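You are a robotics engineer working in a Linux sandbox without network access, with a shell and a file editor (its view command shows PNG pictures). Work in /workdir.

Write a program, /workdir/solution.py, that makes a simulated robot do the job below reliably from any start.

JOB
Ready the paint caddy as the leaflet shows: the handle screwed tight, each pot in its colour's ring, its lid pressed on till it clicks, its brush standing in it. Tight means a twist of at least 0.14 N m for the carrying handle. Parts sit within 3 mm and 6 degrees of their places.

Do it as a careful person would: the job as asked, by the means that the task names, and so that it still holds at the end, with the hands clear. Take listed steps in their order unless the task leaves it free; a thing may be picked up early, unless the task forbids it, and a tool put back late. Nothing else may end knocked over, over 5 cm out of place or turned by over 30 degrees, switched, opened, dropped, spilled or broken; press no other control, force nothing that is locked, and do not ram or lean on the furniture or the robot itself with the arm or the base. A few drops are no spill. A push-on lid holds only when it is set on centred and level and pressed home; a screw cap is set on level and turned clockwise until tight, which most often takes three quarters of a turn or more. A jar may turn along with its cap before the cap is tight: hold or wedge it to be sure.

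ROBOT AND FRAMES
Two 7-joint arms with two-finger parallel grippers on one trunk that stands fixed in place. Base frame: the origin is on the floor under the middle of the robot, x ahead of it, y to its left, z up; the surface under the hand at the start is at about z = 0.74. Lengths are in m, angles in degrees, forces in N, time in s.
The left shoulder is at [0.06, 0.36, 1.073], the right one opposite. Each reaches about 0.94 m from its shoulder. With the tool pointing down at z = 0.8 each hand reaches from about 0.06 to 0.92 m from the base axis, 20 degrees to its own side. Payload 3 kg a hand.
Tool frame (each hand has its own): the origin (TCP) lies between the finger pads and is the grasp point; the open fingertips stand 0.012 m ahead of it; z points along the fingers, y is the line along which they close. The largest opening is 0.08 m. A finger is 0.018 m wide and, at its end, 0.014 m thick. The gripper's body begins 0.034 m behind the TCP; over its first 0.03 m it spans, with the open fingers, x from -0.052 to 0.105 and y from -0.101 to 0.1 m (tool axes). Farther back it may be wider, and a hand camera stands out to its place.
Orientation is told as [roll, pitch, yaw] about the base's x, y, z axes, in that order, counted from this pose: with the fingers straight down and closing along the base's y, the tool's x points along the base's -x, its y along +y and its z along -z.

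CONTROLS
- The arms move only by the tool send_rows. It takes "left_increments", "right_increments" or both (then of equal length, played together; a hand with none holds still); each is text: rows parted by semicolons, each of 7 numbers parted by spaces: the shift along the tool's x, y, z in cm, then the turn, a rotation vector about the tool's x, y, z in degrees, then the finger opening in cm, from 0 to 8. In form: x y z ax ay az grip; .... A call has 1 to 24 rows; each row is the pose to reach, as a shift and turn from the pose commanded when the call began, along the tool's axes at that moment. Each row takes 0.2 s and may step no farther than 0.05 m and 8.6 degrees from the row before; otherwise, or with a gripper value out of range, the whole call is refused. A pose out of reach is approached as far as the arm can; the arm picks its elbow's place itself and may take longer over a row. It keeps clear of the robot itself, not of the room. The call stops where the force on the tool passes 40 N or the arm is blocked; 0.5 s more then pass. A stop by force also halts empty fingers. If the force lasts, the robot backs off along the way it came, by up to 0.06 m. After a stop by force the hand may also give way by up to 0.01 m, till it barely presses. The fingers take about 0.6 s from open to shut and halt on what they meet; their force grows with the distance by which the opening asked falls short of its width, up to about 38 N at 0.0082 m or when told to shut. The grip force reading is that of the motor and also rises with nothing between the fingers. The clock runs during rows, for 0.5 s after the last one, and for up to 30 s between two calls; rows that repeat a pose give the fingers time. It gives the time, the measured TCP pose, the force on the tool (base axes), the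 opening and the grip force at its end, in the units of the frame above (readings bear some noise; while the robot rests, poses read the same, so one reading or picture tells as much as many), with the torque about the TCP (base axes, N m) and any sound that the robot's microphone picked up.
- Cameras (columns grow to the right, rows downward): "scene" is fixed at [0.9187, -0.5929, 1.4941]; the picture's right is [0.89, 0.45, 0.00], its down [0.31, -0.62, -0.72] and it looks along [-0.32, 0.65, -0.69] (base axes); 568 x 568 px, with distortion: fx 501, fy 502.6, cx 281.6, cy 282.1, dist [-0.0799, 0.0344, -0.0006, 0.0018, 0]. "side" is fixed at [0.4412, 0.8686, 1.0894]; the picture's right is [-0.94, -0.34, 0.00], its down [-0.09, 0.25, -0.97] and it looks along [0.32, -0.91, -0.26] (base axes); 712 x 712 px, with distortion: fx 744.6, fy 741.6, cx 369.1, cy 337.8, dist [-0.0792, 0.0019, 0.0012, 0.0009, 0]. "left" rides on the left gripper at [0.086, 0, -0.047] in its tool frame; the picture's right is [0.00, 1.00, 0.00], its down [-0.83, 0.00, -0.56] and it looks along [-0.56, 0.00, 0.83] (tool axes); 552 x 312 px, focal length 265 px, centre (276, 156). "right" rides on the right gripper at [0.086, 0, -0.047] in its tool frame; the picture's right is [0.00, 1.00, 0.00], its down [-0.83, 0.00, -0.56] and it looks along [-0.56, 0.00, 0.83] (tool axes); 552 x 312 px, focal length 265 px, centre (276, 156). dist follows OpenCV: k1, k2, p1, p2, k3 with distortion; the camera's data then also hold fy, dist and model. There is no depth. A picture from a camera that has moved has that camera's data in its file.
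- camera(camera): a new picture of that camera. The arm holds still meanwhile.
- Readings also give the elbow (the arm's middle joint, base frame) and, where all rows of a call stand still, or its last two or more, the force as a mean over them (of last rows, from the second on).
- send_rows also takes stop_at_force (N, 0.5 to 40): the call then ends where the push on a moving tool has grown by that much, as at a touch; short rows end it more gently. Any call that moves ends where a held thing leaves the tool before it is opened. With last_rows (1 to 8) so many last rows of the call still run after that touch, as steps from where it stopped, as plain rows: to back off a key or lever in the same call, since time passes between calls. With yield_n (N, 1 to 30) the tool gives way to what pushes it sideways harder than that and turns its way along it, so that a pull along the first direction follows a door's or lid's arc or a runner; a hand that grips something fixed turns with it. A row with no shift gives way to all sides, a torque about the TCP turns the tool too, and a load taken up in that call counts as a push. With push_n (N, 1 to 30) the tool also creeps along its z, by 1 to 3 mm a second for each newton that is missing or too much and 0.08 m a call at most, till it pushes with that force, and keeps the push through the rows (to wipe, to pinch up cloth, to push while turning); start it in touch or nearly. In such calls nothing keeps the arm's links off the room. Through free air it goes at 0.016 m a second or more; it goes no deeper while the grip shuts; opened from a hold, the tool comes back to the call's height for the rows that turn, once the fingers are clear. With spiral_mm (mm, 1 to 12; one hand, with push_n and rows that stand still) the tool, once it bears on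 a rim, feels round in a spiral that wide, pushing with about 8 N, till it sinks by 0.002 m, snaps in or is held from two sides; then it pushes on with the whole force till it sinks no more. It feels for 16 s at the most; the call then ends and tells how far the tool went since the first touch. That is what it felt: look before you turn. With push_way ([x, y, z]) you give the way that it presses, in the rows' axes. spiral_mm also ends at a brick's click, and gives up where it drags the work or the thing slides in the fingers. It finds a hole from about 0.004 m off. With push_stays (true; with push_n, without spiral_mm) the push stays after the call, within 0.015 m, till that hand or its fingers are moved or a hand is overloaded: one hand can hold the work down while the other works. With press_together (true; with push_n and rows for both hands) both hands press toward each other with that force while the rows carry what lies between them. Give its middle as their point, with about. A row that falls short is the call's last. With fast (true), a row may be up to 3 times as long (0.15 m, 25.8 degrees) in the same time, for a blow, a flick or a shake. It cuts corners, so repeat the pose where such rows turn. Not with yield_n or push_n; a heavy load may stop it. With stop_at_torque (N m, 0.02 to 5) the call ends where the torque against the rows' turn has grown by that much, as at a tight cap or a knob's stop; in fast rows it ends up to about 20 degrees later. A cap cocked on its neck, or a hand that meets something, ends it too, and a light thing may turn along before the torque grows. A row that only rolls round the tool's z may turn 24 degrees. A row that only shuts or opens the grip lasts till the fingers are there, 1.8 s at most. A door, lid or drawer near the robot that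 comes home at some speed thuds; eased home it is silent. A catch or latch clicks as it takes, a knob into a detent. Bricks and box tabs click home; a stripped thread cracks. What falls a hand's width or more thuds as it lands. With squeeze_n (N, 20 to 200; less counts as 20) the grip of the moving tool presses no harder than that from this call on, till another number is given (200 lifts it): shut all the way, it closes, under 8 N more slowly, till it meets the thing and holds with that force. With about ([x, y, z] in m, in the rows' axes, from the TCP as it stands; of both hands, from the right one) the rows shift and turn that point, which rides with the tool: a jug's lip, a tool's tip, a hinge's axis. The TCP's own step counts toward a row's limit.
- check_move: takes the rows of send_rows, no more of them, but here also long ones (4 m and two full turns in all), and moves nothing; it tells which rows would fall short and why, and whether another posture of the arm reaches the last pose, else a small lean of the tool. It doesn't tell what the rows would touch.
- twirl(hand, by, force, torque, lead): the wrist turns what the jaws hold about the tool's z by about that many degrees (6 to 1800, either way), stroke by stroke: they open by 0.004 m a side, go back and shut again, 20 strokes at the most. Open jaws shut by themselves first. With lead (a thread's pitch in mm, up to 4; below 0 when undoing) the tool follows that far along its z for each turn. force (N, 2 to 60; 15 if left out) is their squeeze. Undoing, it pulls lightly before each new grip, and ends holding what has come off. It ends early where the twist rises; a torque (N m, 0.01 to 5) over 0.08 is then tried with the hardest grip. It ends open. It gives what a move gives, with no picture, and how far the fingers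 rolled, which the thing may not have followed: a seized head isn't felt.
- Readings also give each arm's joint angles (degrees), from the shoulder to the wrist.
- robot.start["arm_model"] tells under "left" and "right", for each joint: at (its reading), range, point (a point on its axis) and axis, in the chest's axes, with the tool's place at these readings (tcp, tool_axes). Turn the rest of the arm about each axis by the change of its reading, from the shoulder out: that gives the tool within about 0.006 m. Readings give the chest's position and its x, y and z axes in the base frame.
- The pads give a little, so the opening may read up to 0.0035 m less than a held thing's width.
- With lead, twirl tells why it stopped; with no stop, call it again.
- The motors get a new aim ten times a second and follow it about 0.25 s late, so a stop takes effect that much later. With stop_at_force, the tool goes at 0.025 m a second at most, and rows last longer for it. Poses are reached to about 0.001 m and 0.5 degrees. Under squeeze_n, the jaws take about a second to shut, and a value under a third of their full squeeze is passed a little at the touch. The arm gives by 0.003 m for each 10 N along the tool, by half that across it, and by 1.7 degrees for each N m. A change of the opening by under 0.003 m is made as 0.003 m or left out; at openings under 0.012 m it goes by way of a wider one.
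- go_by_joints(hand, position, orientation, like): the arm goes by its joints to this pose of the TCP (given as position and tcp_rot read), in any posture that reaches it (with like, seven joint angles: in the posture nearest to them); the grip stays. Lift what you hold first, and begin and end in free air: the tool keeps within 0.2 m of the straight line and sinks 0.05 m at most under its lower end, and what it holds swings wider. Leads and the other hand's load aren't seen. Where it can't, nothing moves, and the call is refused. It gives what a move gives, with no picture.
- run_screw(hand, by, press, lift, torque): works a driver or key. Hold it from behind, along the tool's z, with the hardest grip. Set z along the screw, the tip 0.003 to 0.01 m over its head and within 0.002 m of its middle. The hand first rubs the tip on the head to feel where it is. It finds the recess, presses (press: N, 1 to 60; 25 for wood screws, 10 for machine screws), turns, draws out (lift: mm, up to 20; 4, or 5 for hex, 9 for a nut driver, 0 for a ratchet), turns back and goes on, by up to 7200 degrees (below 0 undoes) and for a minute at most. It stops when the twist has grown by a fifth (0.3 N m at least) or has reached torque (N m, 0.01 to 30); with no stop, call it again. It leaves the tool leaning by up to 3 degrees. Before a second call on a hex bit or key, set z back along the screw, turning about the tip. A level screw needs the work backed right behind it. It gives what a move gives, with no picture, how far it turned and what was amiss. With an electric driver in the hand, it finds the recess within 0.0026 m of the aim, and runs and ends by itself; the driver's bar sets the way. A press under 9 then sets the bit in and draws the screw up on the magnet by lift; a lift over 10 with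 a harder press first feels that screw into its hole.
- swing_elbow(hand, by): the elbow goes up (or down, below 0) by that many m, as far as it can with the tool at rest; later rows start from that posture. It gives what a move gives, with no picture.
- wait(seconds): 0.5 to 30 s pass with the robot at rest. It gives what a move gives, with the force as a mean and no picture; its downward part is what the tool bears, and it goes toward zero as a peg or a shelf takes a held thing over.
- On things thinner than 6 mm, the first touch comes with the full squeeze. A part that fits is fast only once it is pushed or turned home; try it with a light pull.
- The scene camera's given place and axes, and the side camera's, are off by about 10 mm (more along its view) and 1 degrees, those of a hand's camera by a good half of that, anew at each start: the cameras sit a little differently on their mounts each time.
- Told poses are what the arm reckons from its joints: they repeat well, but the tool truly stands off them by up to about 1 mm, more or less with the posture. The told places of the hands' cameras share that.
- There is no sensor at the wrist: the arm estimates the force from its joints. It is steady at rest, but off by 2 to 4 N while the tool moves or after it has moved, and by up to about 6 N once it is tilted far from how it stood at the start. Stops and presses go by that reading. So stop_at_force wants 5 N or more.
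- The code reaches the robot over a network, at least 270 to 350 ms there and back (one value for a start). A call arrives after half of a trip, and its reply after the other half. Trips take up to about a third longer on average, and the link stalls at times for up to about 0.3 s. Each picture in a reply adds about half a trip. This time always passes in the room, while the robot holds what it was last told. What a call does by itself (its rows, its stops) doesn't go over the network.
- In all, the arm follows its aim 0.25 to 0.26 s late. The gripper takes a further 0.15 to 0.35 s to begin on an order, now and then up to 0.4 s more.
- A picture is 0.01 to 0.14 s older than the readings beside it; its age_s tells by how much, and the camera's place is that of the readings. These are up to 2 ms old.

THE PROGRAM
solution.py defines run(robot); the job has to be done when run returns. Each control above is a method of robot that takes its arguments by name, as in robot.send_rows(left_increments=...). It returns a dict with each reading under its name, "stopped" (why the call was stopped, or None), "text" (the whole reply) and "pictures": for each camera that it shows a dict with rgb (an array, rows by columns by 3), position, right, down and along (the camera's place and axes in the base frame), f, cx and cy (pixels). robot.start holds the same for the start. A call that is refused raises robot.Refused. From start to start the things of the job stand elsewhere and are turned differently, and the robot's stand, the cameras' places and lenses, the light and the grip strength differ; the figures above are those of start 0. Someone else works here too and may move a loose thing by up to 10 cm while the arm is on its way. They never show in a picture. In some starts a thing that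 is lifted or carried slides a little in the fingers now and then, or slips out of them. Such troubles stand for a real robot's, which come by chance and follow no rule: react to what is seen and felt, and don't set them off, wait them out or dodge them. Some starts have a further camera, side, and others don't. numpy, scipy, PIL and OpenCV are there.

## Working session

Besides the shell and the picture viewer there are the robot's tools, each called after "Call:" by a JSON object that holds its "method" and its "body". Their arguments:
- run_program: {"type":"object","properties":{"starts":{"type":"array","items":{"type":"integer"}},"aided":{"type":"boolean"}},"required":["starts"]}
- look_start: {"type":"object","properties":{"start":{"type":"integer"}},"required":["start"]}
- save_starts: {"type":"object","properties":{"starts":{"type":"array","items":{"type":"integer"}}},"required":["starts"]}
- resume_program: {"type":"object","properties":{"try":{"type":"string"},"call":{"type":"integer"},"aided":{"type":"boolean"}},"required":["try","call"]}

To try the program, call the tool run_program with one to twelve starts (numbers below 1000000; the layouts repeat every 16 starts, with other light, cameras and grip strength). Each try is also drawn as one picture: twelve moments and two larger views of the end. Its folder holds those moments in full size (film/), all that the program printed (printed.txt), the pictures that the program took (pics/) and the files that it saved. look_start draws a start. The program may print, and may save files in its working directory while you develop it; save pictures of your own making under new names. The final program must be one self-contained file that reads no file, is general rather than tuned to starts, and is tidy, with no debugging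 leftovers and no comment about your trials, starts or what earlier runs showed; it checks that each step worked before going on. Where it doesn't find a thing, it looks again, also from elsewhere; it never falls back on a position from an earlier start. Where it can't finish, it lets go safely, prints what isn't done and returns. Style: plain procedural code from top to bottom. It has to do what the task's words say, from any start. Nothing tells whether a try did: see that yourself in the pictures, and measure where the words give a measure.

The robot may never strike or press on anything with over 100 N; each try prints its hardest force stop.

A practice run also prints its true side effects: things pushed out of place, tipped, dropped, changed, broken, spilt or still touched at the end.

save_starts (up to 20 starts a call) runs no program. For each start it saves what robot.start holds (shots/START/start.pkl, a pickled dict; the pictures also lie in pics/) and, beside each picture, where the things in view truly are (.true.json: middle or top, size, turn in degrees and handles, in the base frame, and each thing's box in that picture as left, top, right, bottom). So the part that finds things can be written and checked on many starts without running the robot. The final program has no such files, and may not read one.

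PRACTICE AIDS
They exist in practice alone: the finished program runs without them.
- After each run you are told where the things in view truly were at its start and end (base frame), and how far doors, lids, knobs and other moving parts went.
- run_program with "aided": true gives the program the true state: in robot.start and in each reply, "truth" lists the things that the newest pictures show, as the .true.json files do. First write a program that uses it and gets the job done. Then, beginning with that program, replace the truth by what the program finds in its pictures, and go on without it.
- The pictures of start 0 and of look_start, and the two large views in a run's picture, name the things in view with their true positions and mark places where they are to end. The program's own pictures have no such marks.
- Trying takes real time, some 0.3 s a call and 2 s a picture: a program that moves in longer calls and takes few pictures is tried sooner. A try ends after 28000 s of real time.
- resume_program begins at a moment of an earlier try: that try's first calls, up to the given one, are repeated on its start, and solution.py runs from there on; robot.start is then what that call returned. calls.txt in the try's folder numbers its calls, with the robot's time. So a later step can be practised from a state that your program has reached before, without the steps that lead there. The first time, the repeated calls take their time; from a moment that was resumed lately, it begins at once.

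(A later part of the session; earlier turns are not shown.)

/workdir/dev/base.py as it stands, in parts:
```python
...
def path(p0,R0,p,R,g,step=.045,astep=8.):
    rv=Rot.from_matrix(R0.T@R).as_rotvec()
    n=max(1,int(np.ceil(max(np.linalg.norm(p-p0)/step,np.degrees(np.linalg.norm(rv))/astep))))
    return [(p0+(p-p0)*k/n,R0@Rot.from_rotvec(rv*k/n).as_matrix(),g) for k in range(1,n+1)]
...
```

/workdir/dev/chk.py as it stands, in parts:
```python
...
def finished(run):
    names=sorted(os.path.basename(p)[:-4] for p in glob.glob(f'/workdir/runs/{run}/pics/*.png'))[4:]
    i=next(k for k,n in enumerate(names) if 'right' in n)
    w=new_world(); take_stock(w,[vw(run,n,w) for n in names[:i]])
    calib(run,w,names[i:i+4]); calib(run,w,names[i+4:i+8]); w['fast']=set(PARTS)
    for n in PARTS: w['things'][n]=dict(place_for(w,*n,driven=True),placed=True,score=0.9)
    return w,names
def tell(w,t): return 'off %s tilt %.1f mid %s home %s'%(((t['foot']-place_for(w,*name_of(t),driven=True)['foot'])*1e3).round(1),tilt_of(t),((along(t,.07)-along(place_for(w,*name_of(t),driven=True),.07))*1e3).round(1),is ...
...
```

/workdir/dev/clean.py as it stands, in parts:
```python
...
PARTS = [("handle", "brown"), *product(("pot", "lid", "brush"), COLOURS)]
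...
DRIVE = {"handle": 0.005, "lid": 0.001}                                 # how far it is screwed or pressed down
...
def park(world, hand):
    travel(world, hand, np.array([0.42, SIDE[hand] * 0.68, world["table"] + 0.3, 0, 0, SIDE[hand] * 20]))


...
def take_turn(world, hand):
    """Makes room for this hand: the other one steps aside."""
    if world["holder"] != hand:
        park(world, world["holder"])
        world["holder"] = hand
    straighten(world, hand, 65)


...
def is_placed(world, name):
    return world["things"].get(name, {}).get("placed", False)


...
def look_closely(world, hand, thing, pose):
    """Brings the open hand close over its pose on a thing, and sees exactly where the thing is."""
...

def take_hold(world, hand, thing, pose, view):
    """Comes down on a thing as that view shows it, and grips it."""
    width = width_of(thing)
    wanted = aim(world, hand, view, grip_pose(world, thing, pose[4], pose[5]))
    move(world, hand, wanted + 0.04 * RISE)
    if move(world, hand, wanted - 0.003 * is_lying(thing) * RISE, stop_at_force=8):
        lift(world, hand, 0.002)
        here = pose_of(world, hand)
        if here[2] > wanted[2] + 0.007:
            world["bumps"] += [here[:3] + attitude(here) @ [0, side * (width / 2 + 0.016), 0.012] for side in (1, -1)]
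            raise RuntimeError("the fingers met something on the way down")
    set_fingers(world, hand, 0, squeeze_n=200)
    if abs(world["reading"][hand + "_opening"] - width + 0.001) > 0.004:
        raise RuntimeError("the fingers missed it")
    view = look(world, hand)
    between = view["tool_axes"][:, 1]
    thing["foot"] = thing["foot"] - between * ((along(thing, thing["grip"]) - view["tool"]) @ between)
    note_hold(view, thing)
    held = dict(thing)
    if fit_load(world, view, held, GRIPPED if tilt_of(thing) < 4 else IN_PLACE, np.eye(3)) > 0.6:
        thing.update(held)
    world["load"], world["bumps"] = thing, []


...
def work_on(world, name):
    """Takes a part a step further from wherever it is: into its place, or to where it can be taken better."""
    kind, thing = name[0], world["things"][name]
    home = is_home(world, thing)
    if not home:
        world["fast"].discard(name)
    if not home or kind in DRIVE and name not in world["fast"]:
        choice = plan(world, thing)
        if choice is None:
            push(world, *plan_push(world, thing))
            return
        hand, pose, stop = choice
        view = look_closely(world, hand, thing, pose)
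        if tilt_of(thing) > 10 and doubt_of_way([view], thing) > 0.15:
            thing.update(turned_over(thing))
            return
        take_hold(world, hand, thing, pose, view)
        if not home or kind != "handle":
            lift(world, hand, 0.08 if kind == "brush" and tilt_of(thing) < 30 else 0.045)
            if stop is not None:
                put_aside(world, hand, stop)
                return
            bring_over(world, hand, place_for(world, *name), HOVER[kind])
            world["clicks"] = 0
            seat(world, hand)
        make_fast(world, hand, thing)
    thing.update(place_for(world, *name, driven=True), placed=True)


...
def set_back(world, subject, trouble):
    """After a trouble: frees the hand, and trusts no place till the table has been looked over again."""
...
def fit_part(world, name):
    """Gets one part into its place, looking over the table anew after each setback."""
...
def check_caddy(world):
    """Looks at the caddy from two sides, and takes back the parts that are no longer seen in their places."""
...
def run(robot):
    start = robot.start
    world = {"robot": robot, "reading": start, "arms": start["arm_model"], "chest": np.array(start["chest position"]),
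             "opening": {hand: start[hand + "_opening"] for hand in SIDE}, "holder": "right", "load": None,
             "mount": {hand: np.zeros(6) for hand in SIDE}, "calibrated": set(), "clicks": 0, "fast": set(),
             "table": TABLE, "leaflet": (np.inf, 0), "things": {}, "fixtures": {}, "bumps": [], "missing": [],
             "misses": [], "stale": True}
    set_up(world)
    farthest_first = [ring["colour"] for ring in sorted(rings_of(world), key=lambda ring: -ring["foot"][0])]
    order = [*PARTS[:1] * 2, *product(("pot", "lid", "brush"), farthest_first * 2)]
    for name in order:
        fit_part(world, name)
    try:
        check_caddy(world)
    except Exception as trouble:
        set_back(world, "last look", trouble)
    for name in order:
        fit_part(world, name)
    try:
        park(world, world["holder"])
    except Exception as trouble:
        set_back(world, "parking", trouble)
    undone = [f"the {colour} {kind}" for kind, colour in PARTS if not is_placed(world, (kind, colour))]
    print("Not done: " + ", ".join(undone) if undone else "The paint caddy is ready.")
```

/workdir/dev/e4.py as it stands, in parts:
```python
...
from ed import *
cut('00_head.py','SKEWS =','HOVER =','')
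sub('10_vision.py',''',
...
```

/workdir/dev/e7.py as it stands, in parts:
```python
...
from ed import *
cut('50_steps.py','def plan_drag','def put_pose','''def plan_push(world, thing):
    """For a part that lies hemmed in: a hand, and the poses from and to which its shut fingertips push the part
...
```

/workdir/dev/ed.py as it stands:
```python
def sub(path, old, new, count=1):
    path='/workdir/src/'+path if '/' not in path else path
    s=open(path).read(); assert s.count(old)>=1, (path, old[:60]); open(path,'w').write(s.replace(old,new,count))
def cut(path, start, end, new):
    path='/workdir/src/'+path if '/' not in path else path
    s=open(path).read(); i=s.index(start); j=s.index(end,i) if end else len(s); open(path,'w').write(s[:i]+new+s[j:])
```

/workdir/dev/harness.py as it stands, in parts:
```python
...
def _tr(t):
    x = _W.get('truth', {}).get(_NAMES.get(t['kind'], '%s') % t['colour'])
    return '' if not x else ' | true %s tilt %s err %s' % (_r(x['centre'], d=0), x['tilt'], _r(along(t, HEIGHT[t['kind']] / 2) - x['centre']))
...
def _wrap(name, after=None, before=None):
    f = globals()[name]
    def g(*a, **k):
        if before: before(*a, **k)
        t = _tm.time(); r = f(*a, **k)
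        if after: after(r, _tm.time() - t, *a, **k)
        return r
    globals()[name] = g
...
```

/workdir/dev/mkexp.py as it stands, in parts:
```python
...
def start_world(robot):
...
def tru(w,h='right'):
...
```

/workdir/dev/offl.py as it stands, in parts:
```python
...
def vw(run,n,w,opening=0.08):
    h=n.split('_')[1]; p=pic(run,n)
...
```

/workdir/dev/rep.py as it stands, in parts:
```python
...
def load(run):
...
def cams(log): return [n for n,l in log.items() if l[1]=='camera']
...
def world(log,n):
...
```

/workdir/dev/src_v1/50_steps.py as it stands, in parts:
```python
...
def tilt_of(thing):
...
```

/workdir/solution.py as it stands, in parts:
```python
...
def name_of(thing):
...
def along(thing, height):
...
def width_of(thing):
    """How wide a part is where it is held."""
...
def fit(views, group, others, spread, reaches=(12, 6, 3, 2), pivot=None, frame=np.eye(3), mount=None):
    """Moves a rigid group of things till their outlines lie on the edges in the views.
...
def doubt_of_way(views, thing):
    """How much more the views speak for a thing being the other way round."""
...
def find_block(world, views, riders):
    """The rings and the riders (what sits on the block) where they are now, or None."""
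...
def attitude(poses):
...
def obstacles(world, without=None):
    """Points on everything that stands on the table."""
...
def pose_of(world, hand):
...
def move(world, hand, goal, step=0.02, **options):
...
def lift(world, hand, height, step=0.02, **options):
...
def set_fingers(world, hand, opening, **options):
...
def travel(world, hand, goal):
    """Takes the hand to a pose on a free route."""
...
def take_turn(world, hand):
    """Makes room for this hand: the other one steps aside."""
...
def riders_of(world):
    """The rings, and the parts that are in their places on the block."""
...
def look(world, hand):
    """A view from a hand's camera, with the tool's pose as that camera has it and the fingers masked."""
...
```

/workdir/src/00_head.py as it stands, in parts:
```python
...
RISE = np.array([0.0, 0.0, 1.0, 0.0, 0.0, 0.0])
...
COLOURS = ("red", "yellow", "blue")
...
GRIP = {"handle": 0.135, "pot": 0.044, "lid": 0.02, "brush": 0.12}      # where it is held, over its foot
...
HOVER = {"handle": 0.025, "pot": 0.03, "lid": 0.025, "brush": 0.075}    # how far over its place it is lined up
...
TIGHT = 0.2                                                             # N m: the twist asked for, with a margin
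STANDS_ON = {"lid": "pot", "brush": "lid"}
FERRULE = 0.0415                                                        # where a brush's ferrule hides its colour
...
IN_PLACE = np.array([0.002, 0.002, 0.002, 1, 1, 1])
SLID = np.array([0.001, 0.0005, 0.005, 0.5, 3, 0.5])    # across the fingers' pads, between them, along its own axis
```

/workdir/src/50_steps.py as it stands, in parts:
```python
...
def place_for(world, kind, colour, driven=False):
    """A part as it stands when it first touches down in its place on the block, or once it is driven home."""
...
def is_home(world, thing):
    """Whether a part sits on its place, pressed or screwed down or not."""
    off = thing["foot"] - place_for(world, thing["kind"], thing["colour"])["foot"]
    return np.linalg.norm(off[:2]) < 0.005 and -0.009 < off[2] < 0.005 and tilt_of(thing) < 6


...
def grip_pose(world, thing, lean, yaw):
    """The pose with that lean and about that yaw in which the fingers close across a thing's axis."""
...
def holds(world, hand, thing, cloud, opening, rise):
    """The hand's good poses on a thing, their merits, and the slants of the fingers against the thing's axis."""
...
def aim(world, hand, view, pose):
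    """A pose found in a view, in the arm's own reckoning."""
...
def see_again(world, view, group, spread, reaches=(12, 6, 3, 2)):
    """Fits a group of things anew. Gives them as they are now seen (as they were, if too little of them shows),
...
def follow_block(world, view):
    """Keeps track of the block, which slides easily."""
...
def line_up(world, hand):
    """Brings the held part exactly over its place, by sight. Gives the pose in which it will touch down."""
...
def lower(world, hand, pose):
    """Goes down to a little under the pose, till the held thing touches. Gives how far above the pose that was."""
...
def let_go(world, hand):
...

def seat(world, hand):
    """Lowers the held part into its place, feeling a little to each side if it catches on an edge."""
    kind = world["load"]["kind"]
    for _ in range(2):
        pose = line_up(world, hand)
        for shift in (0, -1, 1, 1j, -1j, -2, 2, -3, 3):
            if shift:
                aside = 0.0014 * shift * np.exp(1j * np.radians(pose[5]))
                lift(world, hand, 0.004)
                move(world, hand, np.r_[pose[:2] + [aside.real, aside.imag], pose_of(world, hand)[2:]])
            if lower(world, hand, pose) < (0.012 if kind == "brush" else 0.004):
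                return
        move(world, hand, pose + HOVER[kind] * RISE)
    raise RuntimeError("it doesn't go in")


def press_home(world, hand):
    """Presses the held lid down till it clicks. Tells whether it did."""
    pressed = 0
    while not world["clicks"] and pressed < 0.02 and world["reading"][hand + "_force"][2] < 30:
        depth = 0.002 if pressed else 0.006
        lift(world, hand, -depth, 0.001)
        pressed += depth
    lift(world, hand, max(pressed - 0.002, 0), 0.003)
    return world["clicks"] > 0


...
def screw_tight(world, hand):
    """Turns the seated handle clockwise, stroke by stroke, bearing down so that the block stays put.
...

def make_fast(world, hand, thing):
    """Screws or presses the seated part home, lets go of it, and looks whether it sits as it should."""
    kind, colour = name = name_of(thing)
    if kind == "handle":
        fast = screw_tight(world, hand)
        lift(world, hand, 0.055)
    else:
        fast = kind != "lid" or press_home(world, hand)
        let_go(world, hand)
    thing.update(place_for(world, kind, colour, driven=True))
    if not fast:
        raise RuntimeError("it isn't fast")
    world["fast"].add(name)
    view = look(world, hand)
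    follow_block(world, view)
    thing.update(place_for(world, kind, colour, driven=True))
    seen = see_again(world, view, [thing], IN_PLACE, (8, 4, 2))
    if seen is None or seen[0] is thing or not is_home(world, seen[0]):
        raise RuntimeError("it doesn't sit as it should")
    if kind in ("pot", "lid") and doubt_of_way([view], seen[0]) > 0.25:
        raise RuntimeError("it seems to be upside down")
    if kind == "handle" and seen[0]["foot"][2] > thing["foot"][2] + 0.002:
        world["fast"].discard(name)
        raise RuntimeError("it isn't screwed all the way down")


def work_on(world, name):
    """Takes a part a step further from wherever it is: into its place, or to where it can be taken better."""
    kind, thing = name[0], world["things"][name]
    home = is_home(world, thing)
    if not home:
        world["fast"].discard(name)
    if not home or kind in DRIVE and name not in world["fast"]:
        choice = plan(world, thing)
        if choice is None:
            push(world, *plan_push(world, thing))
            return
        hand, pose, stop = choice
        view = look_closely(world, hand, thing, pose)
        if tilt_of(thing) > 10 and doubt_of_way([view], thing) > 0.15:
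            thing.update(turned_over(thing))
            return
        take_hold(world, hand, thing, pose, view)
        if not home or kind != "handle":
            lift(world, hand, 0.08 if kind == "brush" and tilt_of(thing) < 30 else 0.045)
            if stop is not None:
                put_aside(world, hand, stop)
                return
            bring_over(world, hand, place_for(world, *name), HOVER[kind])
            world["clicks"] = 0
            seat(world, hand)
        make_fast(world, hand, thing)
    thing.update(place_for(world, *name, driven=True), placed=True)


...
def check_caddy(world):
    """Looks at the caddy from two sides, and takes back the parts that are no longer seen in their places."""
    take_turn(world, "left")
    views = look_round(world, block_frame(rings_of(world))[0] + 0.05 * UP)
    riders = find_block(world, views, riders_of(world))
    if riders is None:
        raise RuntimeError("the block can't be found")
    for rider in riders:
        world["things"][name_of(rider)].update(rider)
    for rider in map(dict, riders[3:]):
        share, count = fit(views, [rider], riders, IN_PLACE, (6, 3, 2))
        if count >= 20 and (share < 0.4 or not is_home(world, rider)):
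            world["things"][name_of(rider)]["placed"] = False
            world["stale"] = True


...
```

```bash
cd /workdir && python3 - <<'E'
import sys; sys.path.insert(0,'dev')
from ed import *
sub('00_head.py','''SLID = np''','''LEANING = np.array([0.001, 0.001, 0.0003, 3, 3, 1])     # a brush in its lid's hole
SLID = np''')
sub('50_steps.py','''    off = thing["foot"] - place_for(world, thing["kind"], thing["colour"])["foot"]
    return np.linalg.norm(off[:2]) < 0.005 and -0.009 < off[2] < 0.005 and tilt_of(thing) < 6
''','''    off = thing["foot"] - place_for(world, *name_of(thing))["foot"]
    aside, tilt = (0.014, 12) if thing["kind"] == "brush" else (0.005, 6)
    return np.linalg.norm(off[:2]) < aside and -0.009 < off[2] < 0.005 and tilt_of(thing) < tilt


def lean_of(world, brush):
    """How far the top of a brush in its lid's hole is aside from upright."""
    return (along(brush, GRIP["brush"]) - place_for(world, *name_of(brush))["foot"]) * [1, 1, 0]
''')
sub('50_steps.py','"""Whether a part sits on its place, pressed or screwed down or not."""','"""Whether a part sits on its place, even if it isn\'t pressed or screwed down, or is a brush that leans."""')
cut('50_steps.py','def seat(world, hand):','def press_home','''def steer(world, hand, pose):
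    """Brings the held part's foot over where it is in the pose, more finely than a single move does."""
    foot = world["load"]["in_hand"][0]
    for _ in range(4):
        here = pose_of(world, hand)
        off = (pose[:3] - here[:3] + (attitude(pose) - attitude(here)) @ foot)[:2]
        if np.linalg.norm(off) < 0.0004:
            return
        move(world, hand, here + [*off, 0, 0, 0, 0])


def seat(world, hand):
    """Lowers the held part into its place, feeling a little to each side if it catches on an edge.
    A brush catches with its bristles in the hole already, where a wide feel would set it askew."""
    kind = world["load"]["kind"]
    shifts = [0, *np.exp(1j * np.pi / 3 * np.array([0, 2, 4, 3, 1, 5]))] + [-2, 2, -3, 3] * (kind != "brush")
    for _ in range(3):
        pose = line_up(world, hand)
        for shift in shifts:
            aside = 0.0014 * shift * np.exp(1j * np.radians(pose[5]))
            steer(world, hand, pose + [aside.real, aside.imag, 0, 0, 0, 0])
            if lower(world, hand, pose) < (0.012 if kind == "brush" else 0.004):
                return
            lift(world, hand, 0.004)
        steer(world, hand, pose)
        lift(world, hand, pose[2] + HOVER[kind] - pose_of(world, hand)[2])
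    raise RuntimeError("it doesn't go in")


''')
cut('50_steps.py','def make_fast(','def work_on','''def see_seated(world, hand, thing):
    """Looks whether a part that was let go of sits in its place, and notes how. Gives the view."""
    view = look(world, hand)
    follow_block(world, view)
    thing.update(place_for(world, *name_of(thing), driven=True))
    spread, reaches = (LEANING, (20, 10, 5, 3, 2)) if thing["kind"] == "brush" else (IN_PLACE, (8, 4, 2))
    seen = see_again(world, view, [thing], spread, reaches)
    if seen is None or seen[0] is thing or not is_home(world, seen[0]):
        raise RuntimeError("it doesn't sit as it should")
    thing.update(seen[0])
    return view


def make_fast(world, hand, thing):
    """Screws or presses the seated part home, lets go of it, and looks whether it sits as it should."""
    kind, colour = name = name_of(thing)
    if kind == "handle":
        fast = screw_tight(world, hand)
        lift(world, hand, 0.055)
    else:
        fast = kind != "lid" or press_home(world, hand)
        let_go(world, hand)
    thing.update(place_for(world, kind, colour, driven=True))
    if not fast:
        raise RuntimeError("it isn't fast")
    world["fast"].add(name)
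    view = see_seated(world, hand, thing)
    if kind in ("pot", "lid") and doubt_of_way([view], thing) > 0.25:
        raise RuntimeError("it seems to be upside down")
    if kind == "handle" and thing["foot"][2] > place_for(world, kind, colour, driven=True)["foot"][2] + 0.002:
        world["fast"].discard(name)
        raise RuntimeError("it isn't screwed all the way down")


def set_upright(world, brush):
    """Stands up a brush that leans in its lid's hole, by all but closing the fingers round its upright place.
    It isn't pulled out for that, as it would take the pot along."""
    for _ in range(3):
        lean, upright, choices = lean_of(world, brush), place_for(world, *name_of(brush)), []
        if np.linalg.norm(lean) < UPRIGHT:
            return
        for hand in world["calibrated"]:
            poses, merits, _ = holds(world, hand, upright, obstacles(world, brush), 0.04, 0.06)
            scores = merits + 4 * abs(attitude(poses)[:, :, 1] @ lean) / np.linalg.norm(lean)
            choices += [(score, hand, pose) for score, pose in zip(scores, poses)]
        if not choices:
            break
        _, hand, pose = max(choices, key=lambda choice: choice[0])
        take_turn(world, hand)
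        world["opening"][hand] = 0.04
        travel(world, hand, pose + 0.055 * RISE)
        view = see_seated(world, hand, brush)
        pose = aim(world, hand, view, grip_pose(world, place_for(world, *name_of(brush)), pose[4], pose[5]))
        if not move(world, hand, pose, stop_at_force=8):
            set_fingers(world, hand, width_of(brush) + 0.002)
            set_fingers(world, hand, 0.04)
        lift(world, hand, 0.055)
        see_seated(world, hand, brush)
    if np.linalg.norm(lean_of(world, brush)) > 1.5 * UPRIGHT:
        raise RuntimeError("it leans")


''')
sub('50_steps.py','''        make_fast(world, hand, thing)
    thing.update''','''        make_fast(world, hand, thing)
    if kind == "brush":
        set_upright(world, thing)
    thing.update''')
sub('50_steps.py','''        share, count = fit(views, [rider], riders, IN_PLACE, (6, 3, 2))
        if count >= 20 and (share < 0.4 or not is_home(world, rider)):''','''        share, count = fit(views, [rider], riders, IN_PLACE, (6, 3, 2))
        leans = rider["kind"] == "brush" and np.linalg.norm(lean_of(world, rider)) > 1.5 * UPRIGHT
        if count >= 20 and (share < 0.4 or leans or not is_home(world, rider)):''')
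sub('00_head.py','''STANDS_ON =''','''UPRIGHT = 0.0035                                                        # how far aside a standing brush's top may be
STANDS_ON =''')
E
dev/build.sh final; cp dev/final_v2.py solution.py
cat > dev/leanall.py <<'E'
import sys; sys.path.insert(0,'/workdir/dev')
from rep import *
import glob,os
# lean as see_seated would measure it, on the recorded aided runs
for run in sorted(glob.glob('/workdir/runs/027*'))+glob.glob('/workdir/runs/030*'):
    run=os.path.basename(run); st,log=load(run); out=[]; done=set()
    for n in cams(log):
        if log[n][4] is None: continue
        w=world(log,n)
        for c in COLOURS:
            if ('brush',c) in w['fast'] and c not in done:
                done.add(c); v=view(log,n); C.look=lambda *a:v; t=w['things']['brush',c]
                try: see_seated(w,'x',t); out.append('%.1f/%.1f'%(np.linalg.norm(lean_of(w,t))*1e3,tilt_of(t)))
                except Exception as e: out.append(str(e))
    print(run,out)
E
python3 dev/leanall.py; python3 - <<'E'
import sys; sys.path.insert(0,'/workdir/dev')
from chk import *
run='031_start3002'; w,_=finished(run); del w['things']['brush','blue'],w['things']['brush','yellow']
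v=vw(run,'328_right',w,0.025)
for x in find_block(w,[v],riders_of(w)): w['things'][name_of(x)].update(x)
t=w['things']['brush','red']; t['placed']=False; C.look=lambda *a:v; see_seated(w,'x',t); print(lean_of(w,t),tell(w,t))
E
```

```text
1450 dev/clean.py
027_start1015 ['0.2/0.8', '1.1/0.8', '0.8/0.6']
027_start1016 ['0.9/0.1', '0.5/0.6', '0.8/0.7']
027_start1017 ['1.3/1.0', '0.4/0.4', '0.6/0.4']
027_start1018 ['0.6/0.2', '0.6/0.5', '0.7/0.7']
027_start1019 ['1.9/1.7', '0.5/0.2', '0.4/0.2']
027_start1020 ['0.9/0.1', '0.3/0.4', '0.2/0.2']
027_start1021 ['1.7/1.6', '1.8/1.7', '0.5/0.3']
027_start1022 ['1.3/1.0', '0.2/0.0', '1.1/1.0']
027_start1023 ['0.9/0.6', '0.5/0.5', '0.8/0.6']
027_start1024 ['1.0/0.7', '1.2/1.1', '0.5/0.3']
030_start52721 ['0.2/0.6', '1.2/1.7', '0.4/0.8']
[ 0.00191294 -0.00670187  0.        ] off [-1.9  6.9  0.4] tilt 6.7 mid [ 0.3 -1.1 -0. ] home True
```

```bash
cd /workdir && cat > dev/e2.py <<'E'
def run(robot):
    w=start_world(robot); h='right'; G=globals(); L=w['load']; bias=np.zeros(6); log=[]
    _lu,_lo,_st=line_up,lower,steer
    G['line_up']=lambda w,h:(log.append('L'),_lu(w,h)+bias)[1]
    def lo(w,h,p):
        r=_lo(w,h,p); log.append('%.0f'%(r*1e3)); return r
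    def st(w,h,p):
        _st(w,h,p); f=L['in_hand'][0]; q=pose_of(w,h); log.append('(%.1f)'%(1e3*np.linalg.norm((p[:3]-q[:3]+(attitude(p)-attitude(q))@f)[:2])))
    G['lower']=lo; G['steer']=st
    for b in [(0,0),(0,0),(0,0),(1.5,0),(0,1.5),(-1.5,0),(0,-1.5),(1.4,1.4),(-1.4,1.4),(0,2.5),(-2.5,0),(0,0)]:
        bias[:2]=np.array(b)/1e3; log.clear()
        try: seat(w,h)
        except RuntimeError as e: print(b,' '.join(log),e); continue
        print(b,' '.join(log),tru(w)); lift(w,h,0.075,0.005)
    print(tru(w))
E
python3 dev/mkexp.py dev/e2.py && python3 -m py_compile solution.py
```

```text
(no output)
```

Call:
{"method": "resume_program", "body": {"try": "031_start3002", "call": 256, "aided": true}}

```text
start 3002: the program ran to its end; ended at 857 s after 266 calls; force stops 0; side effects: caddy brush red is still touched; picture: runs/033_start3002/film.png
truly, at the start (base frame, m): paint caddy block middle [0.644, 0.154, 0.762], turned 98.0 degrees; red paint pot middle [0.697, 0.521, 0.771], turned -95.0 degrees; stubby red brush middle [0.79, -0.138, 0.811], turned -90.0 degrees; yellow paint pot middle [0.622, 0.434, 0.771], turned -95.0 degrees; stubby yellow brush middle [0.64, -0.138, 0.811], turned -90.0 degrees; blue paint pot middle [0.784, 0.516, 0.771], turned -95.0 degrees; stubby blue brush middle [0.715, -0.138, 0.811], turned -90.0 degrees; carrying handle middle [0.771, 0.417, 0.819], turned 85.0 degrees; red funnel lid middle [0.724, -0.058, 0.755], turned -15.0 degrees; yellow funnel lid middle [0.629, -0.04, 0.755], turned 90.0 degrees; blue funnel lid middle [0.801, -0.038, 0.755], turned 90.0 degrees; paint pot tray middle [0.695, 0.473, 0.749], turned -95.0 degrees; lid and brush tray middle [0.715, -0.08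, 0.764], turned -90.0 degrees; paint caddy leaflet middle [0.966, 0.221, 0.873], turned -90.0 degrees
truly, at the end (base frame, m): paint caddy block middle [0.645, 0.154, 0.762], turned 99.0 degrees; red paint pot middle [0.699, 0.109, 0.779], turned -138.0 degrees; stubby red brush middle [0.699, 0.109, 0.898], turned -90.0 degrees; yellow paint pot middle [0.6, 0.147, 0.779], turned -94.0 degrees; stubby yellow brush middle [0.64, -0.138, 0.811], turned -90.0 degrees; blue paint pot middle [0.682, 0.214, 0.779], turned -92.0 degrees; stubby blue brush middle [0.715, -0.138, 0.811], turned -90.0 degrees; carrying handle middle [0.66, 0.157, 0.846], turned 156.0 degrees; red funnel lid middle [0.699, 0.109, 0.81], turned -88.0 degrees; yellow funnel lid middle [0.6, 0.147, 0.81], turned 90.0 degrees; blue funnel lid middle [0.682, 0.214, 0.81], turned 53.0 degrees; lid and brush tray middle [0.715, -0.08, 0.764], turned -90.0 degrees; paint caddy leaflet middle [0.966, 0.221, 0.873], turned -90.0 degrees; purple dabber middle [0.37, 0.93, 0.765], turned -90.0 degrees; paint pot tray middle [0.695, 0.473, 0.749], turned -95.0 degrees; yellow painting shirt middle [0.597, 0.958, 0.772], its own corners (two of the hem, then the upper outer ends) [[0.58, 0.912, 0.741], [0.585, 0.977, 0.741], [0.58, 1.044, 0.741], [0.638, 0.897, 0.741]], the middle of its top edge [0.59, 0.999, 0.774], 19% lying open
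(0, 0) L (0.3) 35 (0.6) 3 brush [700 112 825] t1 | l lid [700 112 812] t4
(0, 0) L (0.2) 18 (0.4) 19 (0.2) 18 (0.3) 18 (0.2) 18 (0.3) 18 (0.7) 18 (0.7) L (0.3) 75 (0.3) 35 (0.2) 1 brush [698 108 823] t0 | l lid [698 108 810] t0
(0, 0) L (1.0) 35 (0.2) 36 (0.4) 2 brush [698 108 823] t0 | l lid [698 108 810] t0
(1.5, 0) L (0.3) 35 (0.4) 36 (0.7) 34 (1.1) 36 (0.7) 31 (0.4) 2 brush [700 110 823] t0 | l lid [699 109 810] t0
(0, 1.5) L (0.2) 35 (0.4) 34 (0.2) 1 brush [698 110 823] t0 | l lid [699 109 810] t0
(-1.5, 0) L (0.2) 31 (0.2) 31 (1.0) 31 (0.5) 2 brush [699 109 823] t0 | l lid [699 109 810] t0
(0, -1.5) L (0.3) 2 brush [700 107 823] t1 | l lid [699 108 810] t0
(1.4, 1.4) L (0.4) 34 (0.3) 35 (1.1) 34 (0.3) 35 (0.5) 35 (0.4) 34 (0.6) 35 (0.2) L (0.3) 34 (0.3) 2 brush [701 112 825] t1 | l lid [701 111 812] t4
(-1.4, 1.4) L (0.6) 75 (0.4) 75 (0.4) 30 (0.7) 1 brush [699 108 823] t0 | l lid [699 109 810] t0
(0, 2.5) L (0.2) 35 (0.5) 35 (0.2) 1 brush [699 110 823] t1 | l lid [699 109 810] t0
(-2.5, 0) L (0.5) 31 (0.5) 2 brush [698 110 823] t1 | l lid [698 109 810] t0
(0, 0) L (0.2) 2 brush [700 109 823] t1 | l lid [699 109 810] t0
brush [699 109 898] t1 | l lid [699 109 810] t0
```

```bash
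cd /workdir && cat > dev/e3.py <<'E'
def run(robot):
    w=start_world(robot); h='right'; G=globals(); L=w['load']; w['load']=None; w['opening']['right']=0.025
    _ss=see_seated
    def ss(w,h,t):
        v=_ss(w,h,t); print(h,pose_of(w,h).round(3),'lean',(lean_of(w,t)*1e3).round(1),tru(w,h)); return v
    G['see_seated']=ss
    ss(w,h,L); set_upright(w,L); print('done')
E
python3 dev/mkexp.py dev/e3.py && python3 -m py_compile solution.py
```

```text
(no output)
```

Call:
{"method": "resume_program", "body": {"try": "031_start3002", "call": 284, "aided": true}}

```text
start 3002: the program ran to its end; ended at 532 s after 15 calls; force stops 0; side effects: none; picture: runs/034_start3002/film.png
truly, at the start (base frame, m): paint caddy block middle [0.644, 0.154, 0.762], turned 98.0 degrees; red paint pot middle [0.697, 0.521, 0.771], turned -95.0 degrees; stubby red brush middle [0.79, -0.138, 0.811], turned -90.0 degrees; yellow paint pot middle [0.622, 0.434, 0.771], turned -95.0 degrees; stubby yellow brush middle [0.64, -0.138, 0.811], turned -90.0 degrees; blue paint pot middle [0.784, 0.516, 0.771], turned -95.0 degrees; stubby blue brush middle [0.715, -0.138, 0.811], turned -90.0 degrees; carrying handle middle [0.771, 0.417, 0.819], turned 85.0 degrees; red funnel lid middle [0.724, -0.058, 0.755], turned -15.0 degrees; yellow funnel lid middle [0.629, -0.04, 0.755], turned 90.0 degrees; blue funnel lid middle [0.801, -0.038, 0.755], turned 90.0 degrees; paint pot tray middle [0.695, 0.473, 0.749], turned -95.0 degrees; lid and brush tray middle [0.715, -0.08, 0.764], turned -90.0 degrees; paint caddy leaflet middle [0.966, 0.221, 0.873], turned -90.0 degrees
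truly, at the end (base frame, m): paint caddy block middle [0.645, 0.154, 0.762], turned 99.0 degrees; red paint pot middle [0.699, 0.107, 0.779], turned -137.0 degrees; stubby red brush middle [0.698, 0.108, 0.824], turned -83.0 degrees; yellow paint pot middle [0.6, 0.147, 0.779], turned -94.0 degrees; stubby yellow brush middle [0.64, -0.138, 0.811], turned -90.0 degrees; blue paint pot middle [0.682, 0.214, 0.779], turned -92.0 degrees; stubby blue brush middle [0.715, -0.138, 0.811], turned -90.0 degrees; carrying handle middle [0.66, 0.157, 0.846], turned 156.0 degrees; red funnel lid middle [0.699, 0.107, 0.81], turned -88.0 degrees; yellow funnel lid middle [0.6, 0.147, 0.81], turned 90.0 degrees; blue funnel lid middle [0.682, 0.214, 0.81], turned 53.0 degrees; lid and brush tray middle [0.715, -0.08, 0.764], turned -90.0 degrees; paint caddy leaflet middle [0.966, 0.221, 0.873], turned -90.0 degrees; paint pot tray middle [0.695, 0.473, 0.749], turned -95.0 degrees
right [  0.698   0.113   0.932  -0.1   -20.1    90.   ] lean [ 1.9 -6.7  0. ] brush [699 105 823] t7 | l lid [698 107 810] t0
left [ 6.980e-01  1.100e-01  9.300e-01  1.000e-01 -2.010e+01 -1.801e+02] lean [ 1.9 -8.8  0. ] brush [699 105 823] t7 | l lid [698 107 810] t0
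left [ 6.990e-01  1.080e-01  9.300e-01 -2.000e-01 -1.990e+01 -1.799e+02] lean [ 0.  -0.2  0. ] brush [698 108 824] t1 | l lid [699 107 810] t0
done
```

```bash
cd /workdir && python3 - <<'E'
import sys; sys.path.insert(0,'dev')
from ed import *
sub('50_steps.py','''def lean_of(''','''def is_done(world, thing):
    return is_home(world, thing) and (thing["kind"] not in DRIVE or name_of(thing) in world["fast"])


def lean_of(''')
cut('50_steps.py','''    home = is_home(world, thing)
    if not home:''','''        choice = plan''','''    if not is_done(world, thing):
''')
sub('50_steps.py','''        view = look_closely(world, hand, thing, pose)
        if tilt_of''','''        view = look_closely(world, hand, thing, pose)
        if is_done(world, thing):
            return
        if tilt_of''')
sub('50_steps.py','''        take_hold(world, hand, thing, pose, view)
        if not home or kind != "handle":
''','''        on_stud = kind == "handle" and is_home(world, thing)
        world["fast"].discard(name)
        take_hold(world, hand, thing, pose, view)
        if not on_stud:
''')
cut('50_steps.py','''    for name in order:
        fit_part(world, name)
    try:
        check_caddy''','''    try:
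        park(world, world["holder"])
    except''','''    for _ in range(3):
        for name in order:
            fit_part(world, name)
        try:
            check_caddy(world)
        except Exception as trouble:
            set_back(world, "last look", trouble)
        if all(is_placed(world, name) for name in PARTS):
            break
''')
E
cat >> dev/harness.py <<'E'
_wrap('see_seated', lambda r, t, w, h, th: th['kind'] == 'brush' and print('  lean %.1f' % (1e3 * np.linalg.norm(lean_of(w, th))), _tr(th)))
E
dev/build.sh; awk 'length>120' dev/clean.py; sed -n '/^def work_on/,/^def clear_hand/p;/^def run/,$p' dev/clean.py; python3 dev/mock.py 0 2>&1 | tail -3
```

```text
1456 dev/clean.py
def work_on(world, name):
    """Takes a part a step further from wherever it is: into its place, or to where it can be taken better."""
    kind, thing = name[0], world["things"][name]
    if not is_done(world, thing):
        choice = plan(world, thing)
        if choice is None:
            push(world, *plan_push(world, thing))
            return
        hand, pose, stop = choice
        view = look_closely(world, hand, thing, pose)
        if is_done(world, thing):
            return
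        if tilt_of(thing) > 10 and doubt_of_way([view], thing) > 0.15:
            thing.update(turned_over(thing))
            return
        on_stud = kind == "handle" and is_home(world, thing)
        world["fast"].discard(name)
        take_hold(world, hand, thing, pose, view)
        if not on_stud:
            lift(world, hand, 0.08 if kind == "brush" and tilt_of(thing) < 30 else 0.045)
            if stop is not None:
                put_aside(world, hand, stop)
                return
            bring_over(world, hand, place_for(world, *name), HOVER[kind])
            world["clicks"] = 0
            seat(world, hand)
        make_fast(world, hand, thing)
    if kind == "brush":
        set_upright(world, thing)
    thing.update(place_for(world, *name, driven=True), placed=True)


def clear_hand(world):
def run(robot):
    start = robot.start
    world = {"robot": robot, "reading": start, "arms": start["arm_model"], "chest": np.array(start["chest position"]),
             "opening": {hand: start[hand + "_opening"] for hand in SIDE}, "holder": "right", "load": None,
             "mount": {hand: np.zeros(6) for hand in SIDE}, "calibrated": set(), "clicks": 0, "fast": set(),
             "table": TABLE, "leaflet": (np.inf, 0), "things": {}, "fixtures": {}, "bumps": [], "missing": [],
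             "misses": [], "stale": True}
    set_up(world)
    farthest_first = [ring["colour"] for ring in sorted(rings_of(world), key=lambda ring: -ring["foot"][0])]
    order = [*PARTS[:1] * 2, *product(("pot", "lid", "brush"), farthest_first * 2)]
    for _ in range(3):
        for name in order:
            fit_part(world, name)
        try:
            check_caddy(world)
        except Exception as trouble:
            set_back(world, "last look", trouble)
        if all(is_placed(world, name) for name in PARTS):
            break
    try:
        park(world, world["holder"])
    except Exception as trouble:
        set_back(world, "parking", trouble)
    undone = [f"the {colour} {kind}" for kind, colour in PARTS if not is_placed(world, (kind, colour))]
    print("Not done: " + ", ".join(undone) if undone else "The paint caddy is ready.")
The paint caddy is ready.
0 plans l l l l l l r r l r checks 44 routes 44 5.2s max 0.6 sim 321 real 14
```

Call:
{"method": "run_program", "body": {"starts": [3002,2001,1016,1019], "aided": true}}

```text
start 3002: the program ran to its end; ended at 618 s after 356 calls; force stops 0; side effects: none; picture: runs/035_start3002/film.png
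truly, at the start (base frame, m): paint caddy block middle [0.644, 0.154, 0.762], turned 98.0 degrees; red paint pot middle [0.697, 0.521, 0.771], turned -95.0 degrees; stubby red brush middle [0.79, -0.138, 0.811], turned -90.0 degrees; yellow paint pot middle [0.622, 0.434, 0.771], turned -95.0 degrees; stubby yellow brush middle [0.64, -0.138, 0.811], turned -90.0 degrees; blue paint pot middle [0.784, 0.516, 0.771], turned -95.0 degrees; stubby blue brush middle [0.715, -0.138, 0.811], turned -90.0 degrees; carrying handle middle [0.771, 0.417, 0.819], turned 85.0 degrees; red funnel lid middle [0.724, -0.058, 0.755], turned -15.0 degrees; yellow funnel lid middle [0.629, -0.04, 0.755], turned 90.0 degrees; blue funnel lid middle [0.801, -0.038, 0.755], turned 90.0 degrees; paint pot tray middle [0.695, 0.473, 0.749], turned -95.0 degrees; lid and brush tray middle [0.715, -0.08, 0.764], turned -90.0 degrees; paint caddy leaflet middle [0.966, 0.221, 0.873], turned -90.0 degrees
truly, at the end (base frame, m): paint caddy block middle [0.645, 0.153, 0.762], turned 93.0 degrees; red paint pot middle [0.694, 0.102, 0.779], turned -135.0 degrees; stubby red brush middle [0.693, 0.101, 0.823], turned -89.0 degrees; yellow paint pot middle [0.598, 0.15, 0.779], turned -93.0 degrees; stubby yellow brush middle [0.598, 0.15, 0.823], turned -90.0 degrees; blue paint pot middle [0.689, 0.209, 0.779], turned -94.0 degrees; stubby blue brush middle [0.69, 0.209, 0.823], turned -119.0 degrees; carrying handle middle [0.66, 0.154, 0.846], turned 155.0 degrees; red funnel lid middle [0.694, 0.102, 0.81], turned -85.0 degrees; yellow funnel lid middle [0.598, 0.15, 0.81], turned 112.0 degrees; blue funnel lid middle [0.689, 0.209, 0.81], turned 60.0 degrees
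The paint caddy is ready.
real 962 calls 356

start 2001: the program ran to its end; ended at 544 s after 310 calls; force stops 0; side effects: none; picture: runs/035_start2001/film.png
truly, at the start (base frame, m): paint caddy block middle [0.675, 0.139, 0.762], turned 152.0 degrees; red paint pot middle [0.689, 0.489, 0.771], turned 40.0 degrees; stubby red brush middle [0.787, -0.177, 0.811], turned -87.0 degrees; yellow paint pot middle [0.615, 0.394, 0.771], turned -97.0 degrees; stubby yellow brush middle [0.637, -0.185, 0.811], turned -87.0 degrees; blue paint pot middle [0.781, 0.468, 0.771], turned -97.0 degrees; stubby blue brush middle [0.712, -0.181, 0.811], turned -87.0 degrees; carrying handle middle [0.763, 0.37, 0.819], turned 83.0 degrees; red funnel lid middle [0.703, -0.12, 0.755], turned -124.0 degrees; yellow funnel lid middle [0.621, -0.087, 0.755], turned 93.0 degrees; blue funnel lid middle [0.793, -0.076, 0.755], turned 93.0 degrees; paint caddy leaflet middle [0.965, 0.13, 0.873], turned -91.0 degrees; paint pot tray middle [0.69, 0.429, 0.749], turned -97.0 degrees; lid and brush tray middle [0.709, -0.123, 0.764], turned -87.0 degrees
truly, at the end (base frame, m): paint caddy block middle [0.671, 0.14, 0.762], turned 152.0 degrees; red paint pot middle [0.74, 0.155, 0.779], turned 61.0 degrees; stubby red brush middle [0.739, 0.154, 0.823], turned 172.0 degrees; yellow paint pot middle [0.648, 0.098, 0.779], turned -108.0 degrees; stubby yellow brush middle [0.649, 0.098, 0.823], turned -86.0 degrees; blue paint pot middle [0.647, 0.207, 0.779], turned -109.0 degrees; stubby blue brush middle [0.646, 0.207, 0.823], turned -86.0 degrees; carrying handle middle [0.678, 0.153, 0.846], turned -137.0 degrees; red funnel lid middle [0.74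, 0.155, 0.81], turned 167.0 degrees; yellow funnel lid middle [0.648, 0.098, 0.81], turned 112.0 degrees; blue funnel lid middle [0.647, 0.207, 0.81], turned 113.0 degrees; purple dabber middle [0.37, 0.88, 0.765], turned -90.0 degrees; yellow painting shirt middle [0.597, 0.908, 0.772], its own corners (two of the hem, then the upper outer ends) [[0.58, 0.862, 0.741], [0.585, 0.927, 0.741], [0.58, 0.994, 0.741], [0.638, 0.847, 0.741]], the middle of its top edge [0.59, 0.949, 0.774], 19% lying open; orange dabber middle [0.421, 0.969, 0.769], turned -90.0 degrees; white tub middle [0.39, 1.0, 0.76], turned -90.0 degrees
The paint caddy is ready.
real 854 calls 310

start 1016: the program ran to its end; ended at 630 s after 351 calls; force stops 0; side effects: none; picture: runs/035_start1016/film.png
truly, at the start (base frame, m): paint caddy block middle [0.745, 0.143, 0.762], turned -17.0 degrees; red paint pot middle [0.71, 0.435, 0.771], turned -179.0 degrees; stubby red brush middle [0.84, -0.238, 0.811], turned -90.0 degrees; yellow paint pot middle [0.685, 0.356, 0.771], turned -86.0 degrees; stubby yellow brush middle [0.69, -0.238, 0.811], turned -90.0 degrees; blue paint pot middle [0.834, 0.46, 0.771], turned -86.0 degrees; stubby blue brush middle [0.765, -0.238, 0.811], turned -90.0 degrees; carrying handle middle [0.835, 0.36, 0.819], turned 94.0 degrees; red funnel lid middle [0.765, -0.135, 0.755], turned 90.0 degrees; yellow funnel lid middle [0.679, -0.14, 0.755], turned 90.0 degrees; blue funnel lid middle [0.851, -0.138, 0.755], turned 90.0 degrees; lid and brush tray middle [0.765, -0.18, 0.764], turned -90.0 degrees
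truly, at the end (base frame, m): paint caddy block middle [0.747, 0.143, 0.762], turned -19.0 degrees; red paint pot middle [0.682, 0.116, 0.779], turned -179.0 degrees; stubby red brush middle [0.683, 0.117, 0.823], turned -90.0 degrees; yellow paint pot middle [0.761, 0.187, 0.779], turned -119.0 degrees; stubby yellow brush middle [0.762, 0.186, 0.823], turned -89.0 degrees; blue paint pot middle [0.783, 0.083, 0.779], turned -75.0 degrees; stubby blue brush middle [0.783, 0.083, 0.824], turned -90.0 degrees; carrying handle middle [0.742, 0.128, 0.846], turned -64.0 degrees; red funnel lid middle [0.682, 0.116, 0.81], turned 110.0 degrees; yellow funnel lid middle [0.761, 0.187, 0.81], turned 60.0 degrees; blue funnel lid middle [0.783, 0.083, 0.81], turned -169.0 degrees; purple dabber middle [0.42, 0.83, 0.765], turned -90.0 degrees; orange dabber middle [0.471, 0.919, 0.769], turned -90.0 degrees; yellow painting shirt middle [0.647, 0.858, 0.772], its own corners (two of the hem, then the upper outer ends) [[0.63, 0.812, 0.741], [0.635, 0.877, 0.741], [0.63, 0.944, 0.741], [0.688, 0.797, 0.741]], the middle of its top edge [0.64, 0.899, 0.774], 19% lying open; white tub middle [0.44, 0.95, 0.76], turned -90.0 degrees
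The paint caddy is ready.
real 955 calls 351

start 1019: the program ran to its end; ended at 650 s after 383 calls; force stops 0; side effects: none; picture: runs/035_start1019/film.png
truly, at the start (base frame, m): paint caddy block middle [0.708, 0.184, 0.762], turned 30.0 degrees; red paint pot middle [0.761, 0.49, 0.771], turned -92.0 degrees; stubby red brush middle [0.84, -0.188, 0.811], turned -90.0 degrees; yellow paint pot middle [0.69, 0.399, 0.771], turned -92.0 degrees; stubby yellow brush middle [0.69, -0.188, 0.811], turned -90.0 degrees; blue paint pot middle [0.848, 0.489, 0.771], turned -92.0 degrees; stubby blue brush middle [0.765, -0.188, 0.811], turned -90.0 degrees; carrying handle middle [0.84, 0.389, 0.819], turned 88.0 degrees; red funnel lid middle [0.765, -0.085, 0.755], turned 90.0 degrees; yellow funnel lid middle [0.679, -0.09, 0.755], turned 90.0 degrees; blue funnel lid middle [0.851, -0.088, 0.755], turned 90.0 degrees; lid and brush tray middle [0.765, -0.13, 0.764], turned -90.0 degrees
truly, at the end (base frame, m): paint caddy block middle [0.707, 0.179, 0.762], turned 25.0 degrees; red paint pot middle [0.679, 0.114, 0.779], turned -94.0 degrees; stubby red brush middle [0.679, 0.114, 0.823], turned -90.0 degrees; yellow paint pot middle [0.687, 0.222, 0.779], turned -95.0 degrees; stubby yellow brush middle [0.687, 0.223, 0.823], turned -90.0 degrees; blue paint pot middle [0.776, 0.159, 0.779], turned 169.0 degrees; stubby blue brush middle [0.776, 0.158, 0.823], turned 180.0 degrees; carrying handle middle [0.714, 0.165, 0.846], turned 116.0 degrees; red funnel lid middle [0.679, 0.114, 0.81], turned 150.0 degrees; yellow funnel lid middle [0.687, 0.222, 0.81], turned 86.0 degrees; blue funnel lid middle [0.776, 0.159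, 0.81], turned 91.0 degrees
red pot: it isn't seen where it was
The paint caddy is ready.
real 978 calls 383
```

```bash
cd /workdir && cat dev/build.sh && dev/build.sh final && cmp solution.py dev/clean.py; wc -l solution.py; python3 -m pyflakes solution.py 2>&1 | head; ls runs | tail -8
```

```text
#!/bin/bash
cd /workdir; cat src/*.py > dev/clean.py
if [ "$1" = final ]; then cp dev/clean.py solution.py; else cat dev/clean.py dev/harness.py $1 > solution.py; fi
python3 -m py_compile solution.py && wc -l dev/clean.py
1456 dev/clean.py
1456 solution.py
python3.13: No module named pyflakes
031_start3007
032_start3002
033_start3002
034_start3002
035_start1016
035_start1019
035_start2001
035_start3002
```

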